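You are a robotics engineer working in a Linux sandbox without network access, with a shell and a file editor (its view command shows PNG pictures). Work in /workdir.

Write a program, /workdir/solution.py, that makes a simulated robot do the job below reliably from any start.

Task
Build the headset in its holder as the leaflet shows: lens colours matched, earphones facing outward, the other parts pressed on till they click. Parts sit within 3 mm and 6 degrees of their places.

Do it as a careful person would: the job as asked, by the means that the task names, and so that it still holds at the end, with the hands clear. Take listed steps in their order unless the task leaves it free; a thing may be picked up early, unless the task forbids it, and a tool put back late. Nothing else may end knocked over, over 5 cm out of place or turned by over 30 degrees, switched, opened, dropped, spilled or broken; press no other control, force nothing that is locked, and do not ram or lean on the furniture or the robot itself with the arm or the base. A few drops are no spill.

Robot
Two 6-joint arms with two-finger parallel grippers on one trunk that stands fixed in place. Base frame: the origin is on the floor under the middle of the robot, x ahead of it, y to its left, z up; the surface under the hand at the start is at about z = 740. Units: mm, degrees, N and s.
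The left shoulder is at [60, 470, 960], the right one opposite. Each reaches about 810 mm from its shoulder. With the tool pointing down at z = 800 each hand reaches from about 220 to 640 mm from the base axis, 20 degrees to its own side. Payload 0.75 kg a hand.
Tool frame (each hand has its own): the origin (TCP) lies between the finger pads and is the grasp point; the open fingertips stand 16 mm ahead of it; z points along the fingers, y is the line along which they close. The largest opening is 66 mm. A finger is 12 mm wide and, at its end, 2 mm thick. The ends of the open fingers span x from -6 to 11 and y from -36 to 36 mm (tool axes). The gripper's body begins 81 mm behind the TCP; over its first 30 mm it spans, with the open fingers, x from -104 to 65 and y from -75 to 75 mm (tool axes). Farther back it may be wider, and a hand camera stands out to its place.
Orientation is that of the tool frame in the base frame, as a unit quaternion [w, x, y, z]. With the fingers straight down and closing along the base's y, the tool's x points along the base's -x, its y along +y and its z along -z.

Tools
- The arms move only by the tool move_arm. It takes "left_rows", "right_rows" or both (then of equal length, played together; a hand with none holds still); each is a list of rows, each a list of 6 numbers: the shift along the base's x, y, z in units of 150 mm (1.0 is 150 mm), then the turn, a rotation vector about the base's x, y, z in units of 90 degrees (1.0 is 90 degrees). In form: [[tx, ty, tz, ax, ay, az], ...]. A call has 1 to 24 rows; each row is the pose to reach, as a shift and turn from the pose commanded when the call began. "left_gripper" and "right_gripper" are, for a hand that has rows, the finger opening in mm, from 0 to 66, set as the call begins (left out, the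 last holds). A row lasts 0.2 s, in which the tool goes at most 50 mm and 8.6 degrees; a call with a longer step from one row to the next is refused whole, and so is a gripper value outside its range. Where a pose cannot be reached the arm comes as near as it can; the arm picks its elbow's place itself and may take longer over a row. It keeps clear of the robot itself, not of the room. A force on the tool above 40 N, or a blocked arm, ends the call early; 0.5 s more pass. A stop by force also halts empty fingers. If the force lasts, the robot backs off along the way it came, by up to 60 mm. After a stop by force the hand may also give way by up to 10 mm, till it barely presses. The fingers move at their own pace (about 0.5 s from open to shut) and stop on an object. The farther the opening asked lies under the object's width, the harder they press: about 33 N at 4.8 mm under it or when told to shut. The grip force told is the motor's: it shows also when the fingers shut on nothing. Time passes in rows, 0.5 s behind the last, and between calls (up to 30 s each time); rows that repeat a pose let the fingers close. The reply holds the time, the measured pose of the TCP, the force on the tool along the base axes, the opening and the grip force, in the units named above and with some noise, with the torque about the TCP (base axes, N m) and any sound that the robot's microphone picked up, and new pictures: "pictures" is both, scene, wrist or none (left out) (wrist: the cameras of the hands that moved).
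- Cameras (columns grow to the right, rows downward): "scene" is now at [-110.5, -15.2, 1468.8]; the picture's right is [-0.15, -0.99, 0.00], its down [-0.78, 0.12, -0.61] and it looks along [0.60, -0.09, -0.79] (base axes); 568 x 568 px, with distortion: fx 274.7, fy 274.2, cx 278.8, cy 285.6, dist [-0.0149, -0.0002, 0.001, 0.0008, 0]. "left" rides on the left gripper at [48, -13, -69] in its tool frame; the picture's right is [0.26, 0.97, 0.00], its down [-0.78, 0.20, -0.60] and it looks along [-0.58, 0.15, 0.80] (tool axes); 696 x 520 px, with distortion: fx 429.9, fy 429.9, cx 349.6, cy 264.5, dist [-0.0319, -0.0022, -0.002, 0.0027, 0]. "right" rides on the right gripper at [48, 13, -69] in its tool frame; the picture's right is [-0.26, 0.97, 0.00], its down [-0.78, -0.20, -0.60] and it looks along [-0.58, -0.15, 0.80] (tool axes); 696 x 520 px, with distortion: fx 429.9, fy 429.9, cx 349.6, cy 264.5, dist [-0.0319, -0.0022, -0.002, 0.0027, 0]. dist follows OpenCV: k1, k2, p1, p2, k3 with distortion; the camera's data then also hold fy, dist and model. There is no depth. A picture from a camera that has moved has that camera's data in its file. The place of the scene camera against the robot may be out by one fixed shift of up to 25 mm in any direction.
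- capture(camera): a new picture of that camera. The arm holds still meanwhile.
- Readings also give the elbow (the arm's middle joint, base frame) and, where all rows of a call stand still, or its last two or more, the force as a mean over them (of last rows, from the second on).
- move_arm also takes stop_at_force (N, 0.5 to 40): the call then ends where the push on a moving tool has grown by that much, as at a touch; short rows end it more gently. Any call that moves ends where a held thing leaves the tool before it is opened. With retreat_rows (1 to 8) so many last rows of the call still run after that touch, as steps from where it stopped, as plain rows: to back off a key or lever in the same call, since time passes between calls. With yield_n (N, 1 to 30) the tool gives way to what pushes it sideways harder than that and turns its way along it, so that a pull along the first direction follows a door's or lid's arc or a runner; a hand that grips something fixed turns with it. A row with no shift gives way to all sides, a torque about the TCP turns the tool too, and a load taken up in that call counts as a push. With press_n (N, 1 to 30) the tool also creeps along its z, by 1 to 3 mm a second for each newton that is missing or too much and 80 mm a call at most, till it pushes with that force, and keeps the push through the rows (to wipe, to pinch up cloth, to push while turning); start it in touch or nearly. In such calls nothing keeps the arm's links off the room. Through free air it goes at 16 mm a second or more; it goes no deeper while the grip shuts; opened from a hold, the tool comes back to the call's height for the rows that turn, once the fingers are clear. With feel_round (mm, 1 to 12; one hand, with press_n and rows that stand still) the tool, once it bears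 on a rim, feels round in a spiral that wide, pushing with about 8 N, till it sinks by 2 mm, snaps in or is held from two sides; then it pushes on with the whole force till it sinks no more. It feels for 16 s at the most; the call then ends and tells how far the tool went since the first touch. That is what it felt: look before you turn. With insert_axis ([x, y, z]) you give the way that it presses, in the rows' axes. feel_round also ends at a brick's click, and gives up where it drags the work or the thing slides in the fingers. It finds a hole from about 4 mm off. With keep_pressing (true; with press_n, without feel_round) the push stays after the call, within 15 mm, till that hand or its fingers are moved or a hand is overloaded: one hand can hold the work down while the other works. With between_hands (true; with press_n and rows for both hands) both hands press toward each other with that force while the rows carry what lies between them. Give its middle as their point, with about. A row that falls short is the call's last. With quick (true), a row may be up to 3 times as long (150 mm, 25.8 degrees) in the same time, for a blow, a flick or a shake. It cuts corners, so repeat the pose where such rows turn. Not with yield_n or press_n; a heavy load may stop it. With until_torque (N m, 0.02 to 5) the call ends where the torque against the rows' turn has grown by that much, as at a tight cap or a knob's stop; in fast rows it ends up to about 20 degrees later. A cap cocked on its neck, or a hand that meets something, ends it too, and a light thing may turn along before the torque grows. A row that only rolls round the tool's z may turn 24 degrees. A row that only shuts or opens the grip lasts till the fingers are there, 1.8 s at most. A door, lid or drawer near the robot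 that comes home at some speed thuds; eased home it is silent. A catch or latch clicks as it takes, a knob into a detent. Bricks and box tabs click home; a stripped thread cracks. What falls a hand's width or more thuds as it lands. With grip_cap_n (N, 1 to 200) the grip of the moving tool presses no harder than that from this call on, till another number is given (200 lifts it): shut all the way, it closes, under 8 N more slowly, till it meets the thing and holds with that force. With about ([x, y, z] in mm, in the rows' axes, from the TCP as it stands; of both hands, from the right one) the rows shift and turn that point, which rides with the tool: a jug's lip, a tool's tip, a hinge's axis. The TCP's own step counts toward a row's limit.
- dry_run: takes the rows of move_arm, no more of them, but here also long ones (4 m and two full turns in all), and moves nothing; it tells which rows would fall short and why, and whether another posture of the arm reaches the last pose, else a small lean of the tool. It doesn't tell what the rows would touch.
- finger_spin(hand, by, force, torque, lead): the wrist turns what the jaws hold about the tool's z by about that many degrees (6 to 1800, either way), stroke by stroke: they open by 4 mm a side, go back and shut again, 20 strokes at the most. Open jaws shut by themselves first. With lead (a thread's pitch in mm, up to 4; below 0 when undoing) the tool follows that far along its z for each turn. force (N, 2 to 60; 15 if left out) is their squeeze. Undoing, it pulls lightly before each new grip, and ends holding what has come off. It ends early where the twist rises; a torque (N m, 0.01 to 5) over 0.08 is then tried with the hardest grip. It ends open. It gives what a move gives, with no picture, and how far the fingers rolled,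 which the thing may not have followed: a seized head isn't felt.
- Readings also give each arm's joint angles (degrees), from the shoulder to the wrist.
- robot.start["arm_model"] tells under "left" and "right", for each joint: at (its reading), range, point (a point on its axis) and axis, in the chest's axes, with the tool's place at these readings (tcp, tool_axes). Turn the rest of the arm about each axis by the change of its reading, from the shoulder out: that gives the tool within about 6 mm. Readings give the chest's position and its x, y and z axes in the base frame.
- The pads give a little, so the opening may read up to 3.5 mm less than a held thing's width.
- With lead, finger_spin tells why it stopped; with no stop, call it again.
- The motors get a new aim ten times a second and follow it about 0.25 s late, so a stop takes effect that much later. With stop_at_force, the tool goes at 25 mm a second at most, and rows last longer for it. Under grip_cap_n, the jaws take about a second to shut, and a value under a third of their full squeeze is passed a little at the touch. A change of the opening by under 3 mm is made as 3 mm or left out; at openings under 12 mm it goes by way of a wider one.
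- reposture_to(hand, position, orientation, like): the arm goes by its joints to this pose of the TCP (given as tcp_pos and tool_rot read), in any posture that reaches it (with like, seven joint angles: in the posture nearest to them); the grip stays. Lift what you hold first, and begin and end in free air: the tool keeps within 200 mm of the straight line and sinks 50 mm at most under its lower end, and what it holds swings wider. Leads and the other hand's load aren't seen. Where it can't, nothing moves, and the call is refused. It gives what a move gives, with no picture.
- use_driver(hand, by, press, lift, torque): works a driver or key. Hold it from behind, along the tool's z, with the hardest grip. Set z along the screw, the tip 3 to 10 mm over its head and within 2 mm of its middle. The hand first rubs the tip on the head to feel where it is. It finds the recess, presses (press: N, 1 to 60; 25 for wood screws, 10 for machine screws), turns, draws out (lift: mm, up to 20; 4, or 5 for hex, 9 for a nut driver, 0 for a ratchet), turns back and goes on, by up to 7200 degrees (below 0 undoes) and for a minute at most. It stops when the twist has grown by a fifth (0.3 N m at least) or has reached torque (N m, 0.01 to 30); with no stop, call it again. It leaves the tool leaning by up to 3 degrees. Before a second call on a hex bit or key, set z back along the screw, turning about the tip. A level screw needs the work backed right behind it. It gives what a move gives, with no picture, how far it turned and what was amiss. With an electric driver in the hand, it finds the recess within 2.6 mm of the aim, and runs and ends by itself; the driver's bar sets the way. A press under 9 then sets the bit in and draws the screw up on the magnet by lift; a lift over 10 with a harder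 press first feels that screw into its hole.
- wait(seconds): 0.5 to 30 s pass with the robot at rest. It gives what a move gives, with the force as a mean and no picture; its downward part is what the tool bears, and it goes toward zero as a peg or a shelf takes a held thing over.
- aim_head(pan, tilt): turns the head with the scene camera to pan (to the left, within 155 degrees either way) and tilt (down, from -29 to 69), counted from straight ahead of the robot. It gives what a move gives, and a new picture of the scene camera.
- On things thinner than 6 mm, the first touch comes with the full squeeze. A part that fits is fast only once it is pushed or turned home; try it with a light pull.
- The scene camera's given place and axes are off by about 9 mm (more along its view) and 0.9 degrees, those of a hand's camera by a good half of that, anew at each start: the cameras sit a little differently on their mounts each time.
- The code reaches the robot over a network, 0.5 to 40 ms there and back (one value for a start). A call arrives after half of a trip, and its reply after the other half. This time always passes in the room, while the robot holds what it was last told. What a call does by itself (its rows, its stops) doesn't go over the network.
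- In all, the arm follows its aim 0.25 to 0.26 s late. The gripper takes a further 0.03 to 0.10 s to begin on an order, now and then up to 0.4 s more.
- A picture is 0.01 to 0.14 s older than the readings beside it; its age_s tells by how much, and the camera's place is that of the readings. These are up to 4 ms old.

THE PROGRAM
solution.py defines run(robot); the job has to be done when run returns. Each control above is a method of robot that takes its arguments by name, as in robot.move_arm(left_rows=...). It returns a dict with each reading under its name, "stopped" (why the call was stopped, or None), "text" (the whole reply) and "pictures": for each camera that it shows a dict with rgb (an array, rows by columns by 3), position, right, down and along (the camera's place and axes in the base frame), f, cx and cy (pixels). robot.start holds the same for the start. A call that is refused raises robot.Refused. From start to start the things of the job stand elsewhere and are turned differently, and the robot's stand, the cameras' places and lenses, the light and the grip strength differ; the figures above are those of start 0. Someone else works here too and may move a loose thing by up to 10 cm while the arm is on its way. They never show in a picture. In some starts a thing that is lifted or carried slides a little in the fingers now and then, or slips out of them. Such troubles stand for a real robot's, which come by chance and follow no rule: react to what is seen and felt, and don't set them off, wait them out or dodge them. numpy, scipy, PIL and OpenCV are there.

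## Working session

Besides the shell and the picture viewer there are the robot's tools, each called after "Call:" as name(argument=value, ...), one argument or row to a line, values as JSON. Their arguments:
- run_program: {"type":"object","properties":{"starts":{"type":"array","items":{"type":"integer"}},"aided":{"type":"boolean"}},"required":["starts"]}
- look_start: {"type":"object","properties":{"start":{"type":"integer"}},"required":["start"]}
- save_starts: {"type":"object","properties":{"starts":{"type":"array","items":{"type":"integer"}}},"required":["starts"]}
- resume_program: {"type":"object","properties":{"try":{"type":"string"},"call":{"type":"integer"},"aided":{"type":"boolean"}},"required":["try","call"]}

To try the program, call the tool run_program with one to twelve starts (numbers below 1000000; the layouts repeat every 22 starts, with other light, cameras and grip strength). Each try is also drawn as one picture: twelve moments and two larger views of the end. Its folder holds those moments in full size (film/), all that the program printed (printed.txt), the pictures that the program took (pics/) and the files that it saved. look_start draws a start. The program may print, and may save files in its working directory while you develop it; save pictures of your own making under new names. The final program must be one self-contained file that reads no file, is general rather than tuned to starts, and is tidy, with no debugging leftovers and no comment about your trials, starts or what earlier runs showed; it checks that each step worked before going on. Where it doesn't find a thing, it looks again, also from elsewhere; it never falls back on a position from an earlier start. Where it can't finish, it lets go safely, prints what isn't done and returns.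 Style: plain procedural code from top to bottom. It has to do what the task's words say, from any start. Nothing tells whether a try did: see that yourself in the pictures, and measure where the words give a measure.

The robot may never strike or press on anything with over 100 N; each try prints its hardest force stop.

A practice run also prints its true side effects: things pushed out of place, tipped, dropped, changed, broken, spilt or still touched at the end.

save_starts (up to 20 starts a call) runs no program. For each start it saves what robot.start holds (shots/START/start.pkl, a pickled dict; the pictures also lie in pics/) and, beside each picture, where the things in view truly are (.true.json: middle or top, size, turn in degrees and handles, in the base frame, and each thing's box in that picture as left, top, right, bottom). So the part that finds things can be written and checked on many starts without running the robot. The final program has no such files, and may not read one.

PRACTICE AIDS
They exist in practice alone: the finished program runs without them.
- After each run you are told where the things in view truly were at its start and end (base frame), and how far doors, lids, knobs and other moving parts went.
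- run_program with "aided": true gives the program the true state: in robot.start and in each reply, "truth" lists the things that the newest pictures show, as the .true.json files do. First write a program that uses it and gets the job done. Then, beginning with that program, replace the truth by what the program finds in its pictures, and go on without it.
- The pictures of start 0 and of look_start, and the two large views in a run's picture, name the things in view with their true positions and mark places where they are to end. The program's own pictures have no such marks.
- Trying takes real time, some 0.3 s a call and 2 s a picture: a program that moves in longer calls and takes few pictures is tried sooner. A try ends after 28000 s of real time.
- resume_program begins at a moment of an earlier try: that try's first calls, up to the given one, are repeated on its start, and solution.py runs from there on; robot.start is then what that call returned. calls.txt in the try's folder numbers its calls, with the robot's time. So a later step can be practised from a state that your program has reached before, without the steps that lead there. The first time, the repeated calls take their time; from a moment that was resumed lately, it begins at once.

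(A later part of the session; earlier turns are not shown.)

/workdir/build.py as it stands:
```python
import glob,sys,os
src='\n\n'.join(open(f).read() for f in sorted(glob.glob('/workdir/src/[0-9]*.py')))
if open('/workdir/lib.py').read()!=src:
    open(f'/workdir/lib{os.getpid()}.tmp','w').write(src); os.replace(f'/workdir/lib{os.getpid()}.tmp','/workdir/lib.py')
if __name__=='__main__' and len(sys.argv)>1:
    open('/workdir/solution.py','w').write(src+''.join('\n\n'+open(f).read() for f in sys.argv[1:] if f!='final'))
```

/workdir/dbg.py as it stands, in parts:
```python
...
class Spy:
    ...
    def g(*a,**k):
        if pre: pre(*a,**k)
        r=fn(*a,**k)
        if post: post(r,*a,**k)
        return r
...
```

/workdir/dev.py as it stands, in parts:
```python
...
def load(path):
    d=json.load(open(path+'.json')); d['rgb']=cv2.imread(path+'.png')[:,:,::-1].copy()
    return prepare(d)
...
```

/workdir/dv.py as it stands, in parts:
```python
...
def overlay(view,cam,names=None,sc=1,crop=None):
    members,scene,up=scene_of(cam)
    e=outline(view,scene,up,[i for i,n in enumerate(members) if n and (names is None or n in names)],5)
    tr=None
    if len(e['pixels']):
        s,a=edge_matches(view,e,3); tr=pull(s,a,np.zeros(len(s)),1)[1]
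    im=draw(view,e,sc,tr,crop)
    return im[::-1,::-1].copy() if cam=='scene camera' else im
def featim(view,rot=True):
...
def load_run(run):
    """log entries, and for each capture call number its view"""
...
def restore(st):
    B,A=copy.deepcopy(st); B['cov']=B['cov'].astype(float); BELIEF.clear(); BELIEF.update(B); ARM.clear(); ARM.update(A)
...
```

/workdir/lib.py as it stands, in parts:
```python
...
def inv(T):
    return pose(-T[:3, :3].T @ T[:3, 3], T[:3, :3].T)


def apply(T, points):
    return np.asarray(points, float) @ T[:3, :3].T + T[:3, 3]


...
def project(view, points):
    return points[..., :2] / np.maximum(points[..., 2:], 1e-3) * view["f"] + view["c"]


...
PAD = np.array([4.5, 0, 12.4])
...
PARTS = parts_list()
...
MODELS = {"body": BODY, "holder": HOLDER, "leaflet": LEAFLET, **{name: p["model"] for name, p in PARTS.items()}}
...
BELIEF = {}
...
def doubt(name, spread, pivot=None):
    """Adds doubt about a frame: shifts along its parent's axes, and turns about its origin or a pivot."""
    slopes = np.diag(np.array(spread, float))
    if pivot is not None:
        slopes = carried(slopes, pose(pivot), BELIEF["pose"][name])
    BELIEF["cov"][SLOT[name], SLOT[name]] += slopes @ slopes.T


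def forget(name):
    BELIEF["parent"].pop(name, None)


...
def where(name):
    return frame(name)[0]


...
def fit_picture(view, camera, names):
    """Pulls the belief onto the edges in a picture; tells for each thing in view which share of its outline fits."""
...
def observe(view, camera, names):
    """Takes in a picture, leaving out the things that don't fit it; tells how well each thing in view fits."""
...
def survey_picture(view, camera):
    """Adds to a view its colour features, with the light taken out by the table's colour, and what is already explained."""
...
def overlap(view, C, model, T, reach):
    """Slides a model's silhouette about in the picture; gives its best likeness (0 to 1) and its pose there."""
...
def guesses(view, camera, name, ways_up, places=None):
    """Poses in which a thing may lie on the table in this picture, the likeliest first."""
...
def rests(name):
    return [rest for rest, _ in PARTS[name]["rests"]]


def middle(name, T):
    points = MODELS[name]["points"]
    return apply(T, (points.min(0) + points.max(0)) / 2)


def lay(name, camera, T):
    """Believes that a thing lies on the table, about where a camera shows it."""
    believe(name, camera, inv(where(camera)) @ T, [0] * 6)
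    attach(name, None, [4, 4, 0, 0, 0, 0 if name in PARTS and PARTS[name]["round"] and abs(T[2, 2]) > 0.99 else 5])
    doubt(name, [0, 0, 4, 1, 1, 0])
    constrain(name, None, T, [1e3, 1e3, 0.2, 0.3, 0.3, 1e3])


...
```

View /workdir/v/a.png

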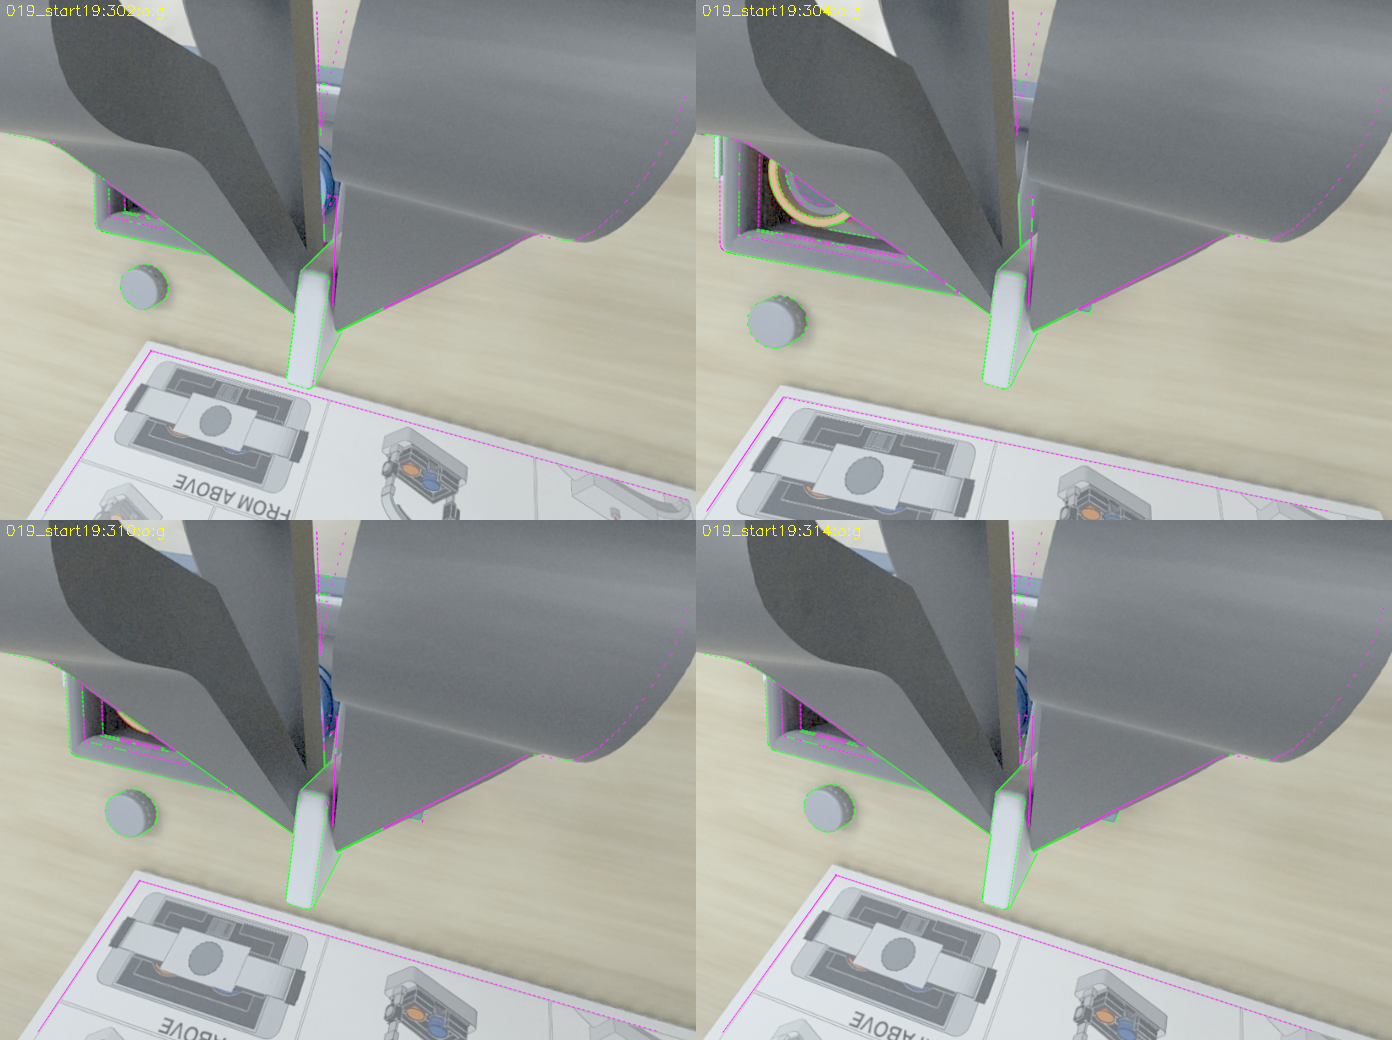

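```bash
cd /workdir && cat > t_strap.py <<'E'
from dv import *
import re,sys
P=PARTS['left strap arm']
for f in sorted(sum((glob.glob(f'runs/{p}*/notes.txt') for p in sys.argv[1:]),[])):
    L=[l for l in open(f) if ' obs ' not in l]
    for i,l in enumerate(L):
        m=re.search(r'TAKE (\w+ strap arm) (\w+) (\d+) lean (\d+)',l)
        if m and 'INSERT' in L[i+2] and 'catch' in L[i+4]:
            G=P['grasps'][int(m[3])]; cam=apply(G,[48,-13 if m[2]=='left' else 13,-69])
            print(f.split('/')[1][4:],m[2][0],'z',int(apply(G,PAD)[2]+.5),'w',P['widths'][int(m[3])],'lean',m[4],'cam',cam.round(),' tilts',[re.search(r' t(\d+)',x)[1] for x in L[i+3:i+10] if ' t' in x and '<' in x], 'z',re.findall(r'\[(.*?)\]',L[i+7])[-1][:16])
E
python3 t_strap.py 018 019; grep -E "^\[(4[7-9]|5[0-9]|6[0-5]) " runs/019_start8/notes.txt | grep -v obs | cut -c1-100 | head -3; OMP_NUM_THREADS=1 python3 - <<'E'
from dv import *
L,view=load_run('019_start8'); ims=[]
for e in L:
    if e[0]=='observe' and e[1]<=63 and e[2]!='scene camera' and len(e[3])>1:
        restore(e[4]); v=view(e[1],e[2]); p=apply(inv(where(e[2])),[387,-143,749]); c=project(v,p).astype(int)
        if (c>10).all() and (c<v['size']-10).all():
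            im=np.pad(np.clip(v['rgb'][...,::-1],0,255),((60,60),(60,60),(0,0)))[c[1]:c[1]+120,c[0]:c[0]+120]
            im=cv2.resize((255*(im/255)**.7).astype(np.uint8),None,fx=2,fy=2); cv2.putText(im,f'{e[1]} {e[2][0]} {int(p[2])}',(5,15),0,.5,(0,255,255)); ims.append(im)
v=view(63,[e for e in L if e[0]=='observe' and e[1]==63][0][2])
ims.append(cv2.resize(np.clip(v['rgb'][...,::-1],0,255).astype(np.uint8),(240,240)))
while len(ims)%4: ims.append(0*ims[0])
cv2.imwrite('v/a.png',np.vstack([np.hstack(ims[i:i+4]) for i in range(0,len(ims),4)]))
E
```

```text
start1 l z 90 w 6.0 lean 45 cam [ 13.  27. 178.]  tilts ['1', '9', '10', '2', '2', '1'] z -0.4 -1.6 10.1  
start1 r z 70 w 6.0 lean 44 cam [ 13. -27. 158.]  tilts ['0', '9', '9', '1', '1', '1'] z -3.3 -2.6 12.6 -
start2 r z 70 w 6.0 lean 29 cam [-13.   3. 162.]  tilts ['0', '9', '10', '2', '2', '2'] z -3.1 -2.2 14.8 -
start2 r z 70 w 6.0 lean 0 cam [-13. -44. 151.]  tilts ['0', '8', '9', '1', '1', '1'] z  0.4  0.9 10.1 -
start4 l z 70 w 24.0 lean 32 cam [-49.  13. 148.]  tilts ['0', '9', '8', '0', '0', '1'] z -1.8  3.4 11.   
start4 r z 70 w 6.0 lean 45 cam [ 13. -27. 158.]  tilts ['1', '9', '11', '2', '2', '1'] z -4.4 -2.1 13.7 -
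start6 l z 112 w 6.0 lean 60 cam [-13.  92. 115.]  tilts ['1', '8', '9', '1', '1', '0'] z -1.6 -1.6  7.6  
start6 r z 70 w 6.0 lean 29 cam [ 13.  -3. 162.]  tilts ['1', '9', '10', '2', '2', '1'] z -2.7 -2.9 13.8  
start14 r z 112 w 24.0 lean 67 cam [-59. -13. 183.]  tilts ['1', '8', '9', '1', '1', '1'] z -2.8 -4.9 10.2 -
start14 r z 70 w 6.0 lean 22 cam [ 13.   9. 162.]  tilts ['0', '9', '10', '2', '2', '3'] z -3.2 -2.5 14.3 -
start15 l z 70 w 24.0 lean 1 cam [-81. -13.  26.]  tilts ['1', '9', '9', '1', '1', '1'] z  1.2  0.1 10.4  
start15 r z 70 w 6.0 lean 22 cam [ 13.   9. 162.]  tilts ['1', '9', '10', '1', '1', '2'] z -3.6 -2.5 12.9 -
start18 l z 70 w 6.0 lean 37 cam [ 13.  15. 161.]  tilts ['0', '9', '9', '1', '1', '1'] z -0.1 -0.4 11.5  
start18 r z 70 w 6.0 lean 37 cam [ 13. -15. 161.]  tilts ['1', '9', '11', '2', '2', '2'] z -4.6 -2.5 14.4 -
start19 l z 112 w 6.0 lean 53 cam [ 13.  38. 196.]  tilts ['1', '7', '8', '2', '2', '2'] z  3.  -2.8 18.7 -
start3 r z 70 w 6.0 lean 44 cam [ 13. -27. 158.]  tilts ['1', '8', '8', '0', '0', '1'] z -3.  -3.1 13.  -
start3 r z 70 w 6.0 lean 7 cam [-13. -33. 156.]  tilts ['0', '9', '9', '1', '1', '1'] z -2.1 -2.  14.4 -
start5 l z 90 w 6.0 lean 45 cam [ 13.  27. 178.]  tilts ['0', '9', '10', '1', '1', '1'] z -1.  -0.5  9.5  
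start5 r z 70 w 6.0 lean 22 cam [ 13.   9. 162.]  tilts ['1', '9', '9', '2', '2', '1'] z -2.1 -3.5 13.5 -
start9 l z 90 w 6.0 lean 44 cam [ 13.  27. 178.]  tilts ['1', '9', '10', '2', '2', '0'] z -0.6 -0.9 10.7  
start9 r z 70 w 6.0 lean 22 cam [ 13.   9. 162.]  tilts ['0', '9', '10', '1', '1', '1'] z -3.6 -2.1 14.9 -
[47 90] missing ['nose guard']
[47 90] MARK surveyed
[47 90] FIND nose guard unknown <387,-143,749 y97 t78 f740>
```

View /workdir/v/a.png

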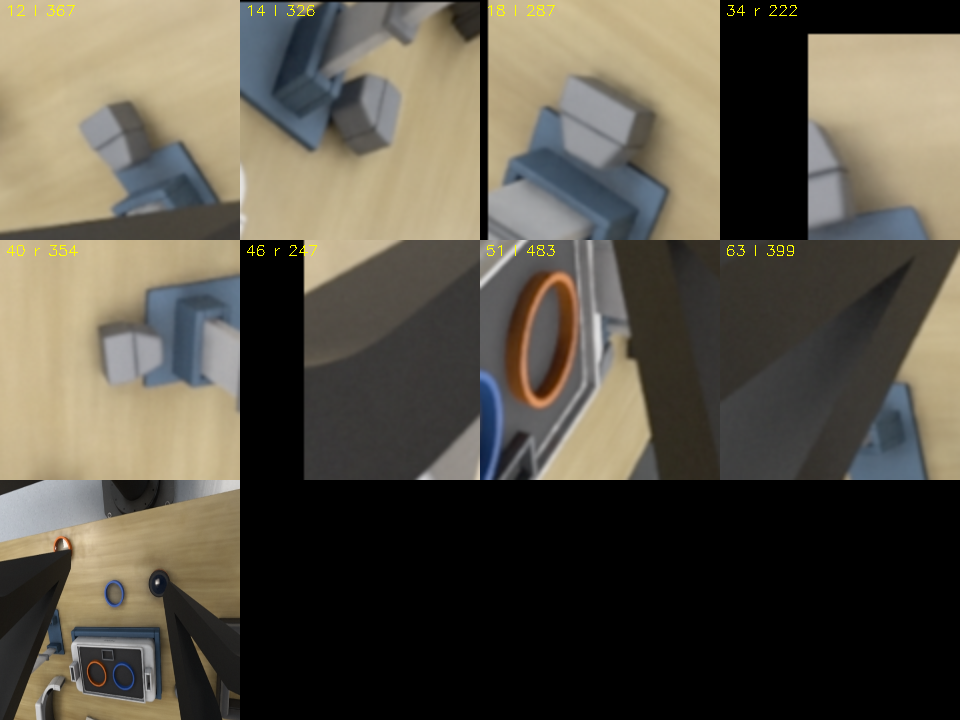

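```bash
cd /workdir && cat > t_n8.py <<'E'
from dv import *
L,view=load_run('019_start8'); name='nose guard'
for n in (12,14,18,40,63):
    e=[e for e in L if e[0]=='observe' and e[1]==n][0]; restore(e[4]); v=view(n,e[2]); observe(v,e[2],e[3]); forget(name)
    survey_picture(v,e[2]); g=guesses(v,e[2],name,rests(name))
    out=[]
    for sc,T in g[:3]:
        b=copy.deepcopy(BELIEF); r=[]
        for loose in (0,1):
            lay(name,e[2],T)
            if loose: doubt(name,[0,0,1.5,7,7,0],middle(name,where(name)))
            f=fit_picture(v,e[2],[name]).get(name,0); r+=[round(f,2),round(overlap(v,where(e[2]),MODELS[name],where(name),0)[0],2),int(np.degrees(np.arccos(where(name)[2,2])))]
            BELIEF.update(copy.deepcopy(b))
        out.append(f"{sc:.2f}{middle(name,T)[:2].round()}t{int(np.degrees(np.arccos(T[2,2])))}{r}")
    print(n,*out)
E
OMP_NUM_THREADS=1 python3 t_n8.py; python3 - <<'E'
import json,glob
for s in range(22):
    T={}
    for f in glob.glob(f'/workdir/shots/{s}/pics/*.true.json'):
        for t in json.load(open(f))['things']: T[t['name'],tuple(t['centre'])]=t
    b=[t for t in T.values() if t['name']=='headset body'][0]['centre']
    for t in T.values():
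        if t['name'] not in('leaflet',) and 'divider' not in t['name'] and t['tilt'] not in (0,90,83): print(s,t['name'],t['tilt'],t['centre'],b)
E
```

```text
12 0.90[544. 188.]t90[0.18, 0.88, 89, 0.44, 0.89, 86] 0.89[544. 188.]t90[0.38, 0.89, 89, 0.41, 0.89, 92] 0.89[543. 195.]t90[0.4, 0.89, 89, 0.44, 0.89, 86]
14 0.79[ 188. -114.]t90[0.02, 0.78, 90, 0.02, 0.79, 90] 0.79[ 186. -116.]t90[0.04, 0.79, 90, 0.01, 0.78, 88] 0.79[ 185. -117.]t90[0.02, 0.79, 89, 0.03, 0.78, 91]
18 0.90[231.  -3.]t113[0.26, 0.89, 112, 0.0, 0.78, 110] 0.90[233.  -4.]t113[0.22, 0.89, 113, 0.36, 0.87, 101] 0.89[233.  -1.]t90[0.0, 0.83, 90, 0.0, 0.84, 92]
40 0.88[238. -49.]t90[0.39, 0.87, 89, 0.38, 0.87, 87] 0.88[240. -43.]t90[0.46, 0.87, 90, 0.44, 0.87, 89] 0.87[242. -38.]t113[0.38, 0.87, 113, 0.48, 0.88, 115]
63 0.89[237. 193.]t90[0.54, 0.88, 90, 0.53, 0.88, 94] 0.89[237. 193.]t90[0.56, 0.89, 89, 0.6, 0.89, 85] 0.88[237. 195.]t90[0.46, 0.88, 89, 0.54, 0.87, 89]
8 nose guard 78 [387.0, -143.0, 749.0] [497.0, 35.0, 777.0]
```

```bash
cd /workdir; ls; wc -l src/*.py; cat build.py; cat ed.py; ls runs | tail -20
```

```text
RUNS
an1.py
an10.py
an2.py
an3.py
an4.py
an5.py
an6.py
an7.py
an8.py
an9.py
arm1.pkl
arm_data.py
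arm_fit.py
arm_fit2.py
ba.py
body.pkl
build.py
clicks.py
core.py
crop.py
dbg.py
dev.py
dv.py
e1.py
e2.py
e3.py
e4.py
e5.py
e6.py
e7.py
ed.py
finger.pkl
fit_body.py
fit_finger.py
fit_parts.py
hyst.py
lay.py
lib.py
lib0.py
mont.py
ov.py
parts.pkl
pics
plot.py
pm.py
refit.py
rf_c2.py
rf_cushion.py
runs
shots
solution.py
src
src_v1
src_v2
start0
stiff.py
summ.py
t_col.py
t_d2.py
t_det.py
t_dial.py
t_drift.py
t_dry.py
t_f2.py
t_f3.py
t_feat.py
t_find.py
t_hand.py
t_hard.py
t_hard2.py
t_leaf.py
t_n8.py
t_nose.py
t_obs.py
t_plan.py
t_poke.py
t_rake.py
t_rake2.py
t_strap.py
t_sum.py
t_yaw.py
v
  263 src/1core.py
  144 src/2models.py
   63 src/3arm.py
  236 src/4belief.py
  158 src/5find.py
  227 src/6plan.py
  156 src/7move.py
   89 src/80survey.py
   73 src/81take.py
  175 src/90fit.py
   70 src/91rake.py
   95 src/92run.py
 1749 total
import glob,sys,os
src='\n\n'.join(open(f).read() for f in sorted(glob.glob('/workdir/src/[0-9]*.py')))
if open('/workdir/lib.py').read()!=src:
    open(f'/workdir/lib{os.getpid()}.tmp','w').write(src); os.replace(f'/workdir/lib{os.getpid()}.tmp','/workdir/lib.py')
if __name__=='__main__' and len(sys.argv)>1:
    open('/workdir/solution.py','w').write(src+''.join('\n\n'+open(f).read() for f in sys.argv[1:] if f!='final'))
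def sub(f,a,b,n=1):
    f='/workdir/src/'+f if not f.startswith('/') else f
    s=open(f).read(); assert s.count(a)>=1,(f,a); assert n==0 or s.count(a)==1,('many',f,a); open(f,'w').write(s.replace(a,b))
013_start0
014_start0
014_start2
014_start21
014_start5
015_start0
016_start0
017_start0
018_start1
018_start2
018_start4
018_start6
019_start14
019_start15
019_start18
019_start19
019_start3
019_start5
019_start8
019_start9
```

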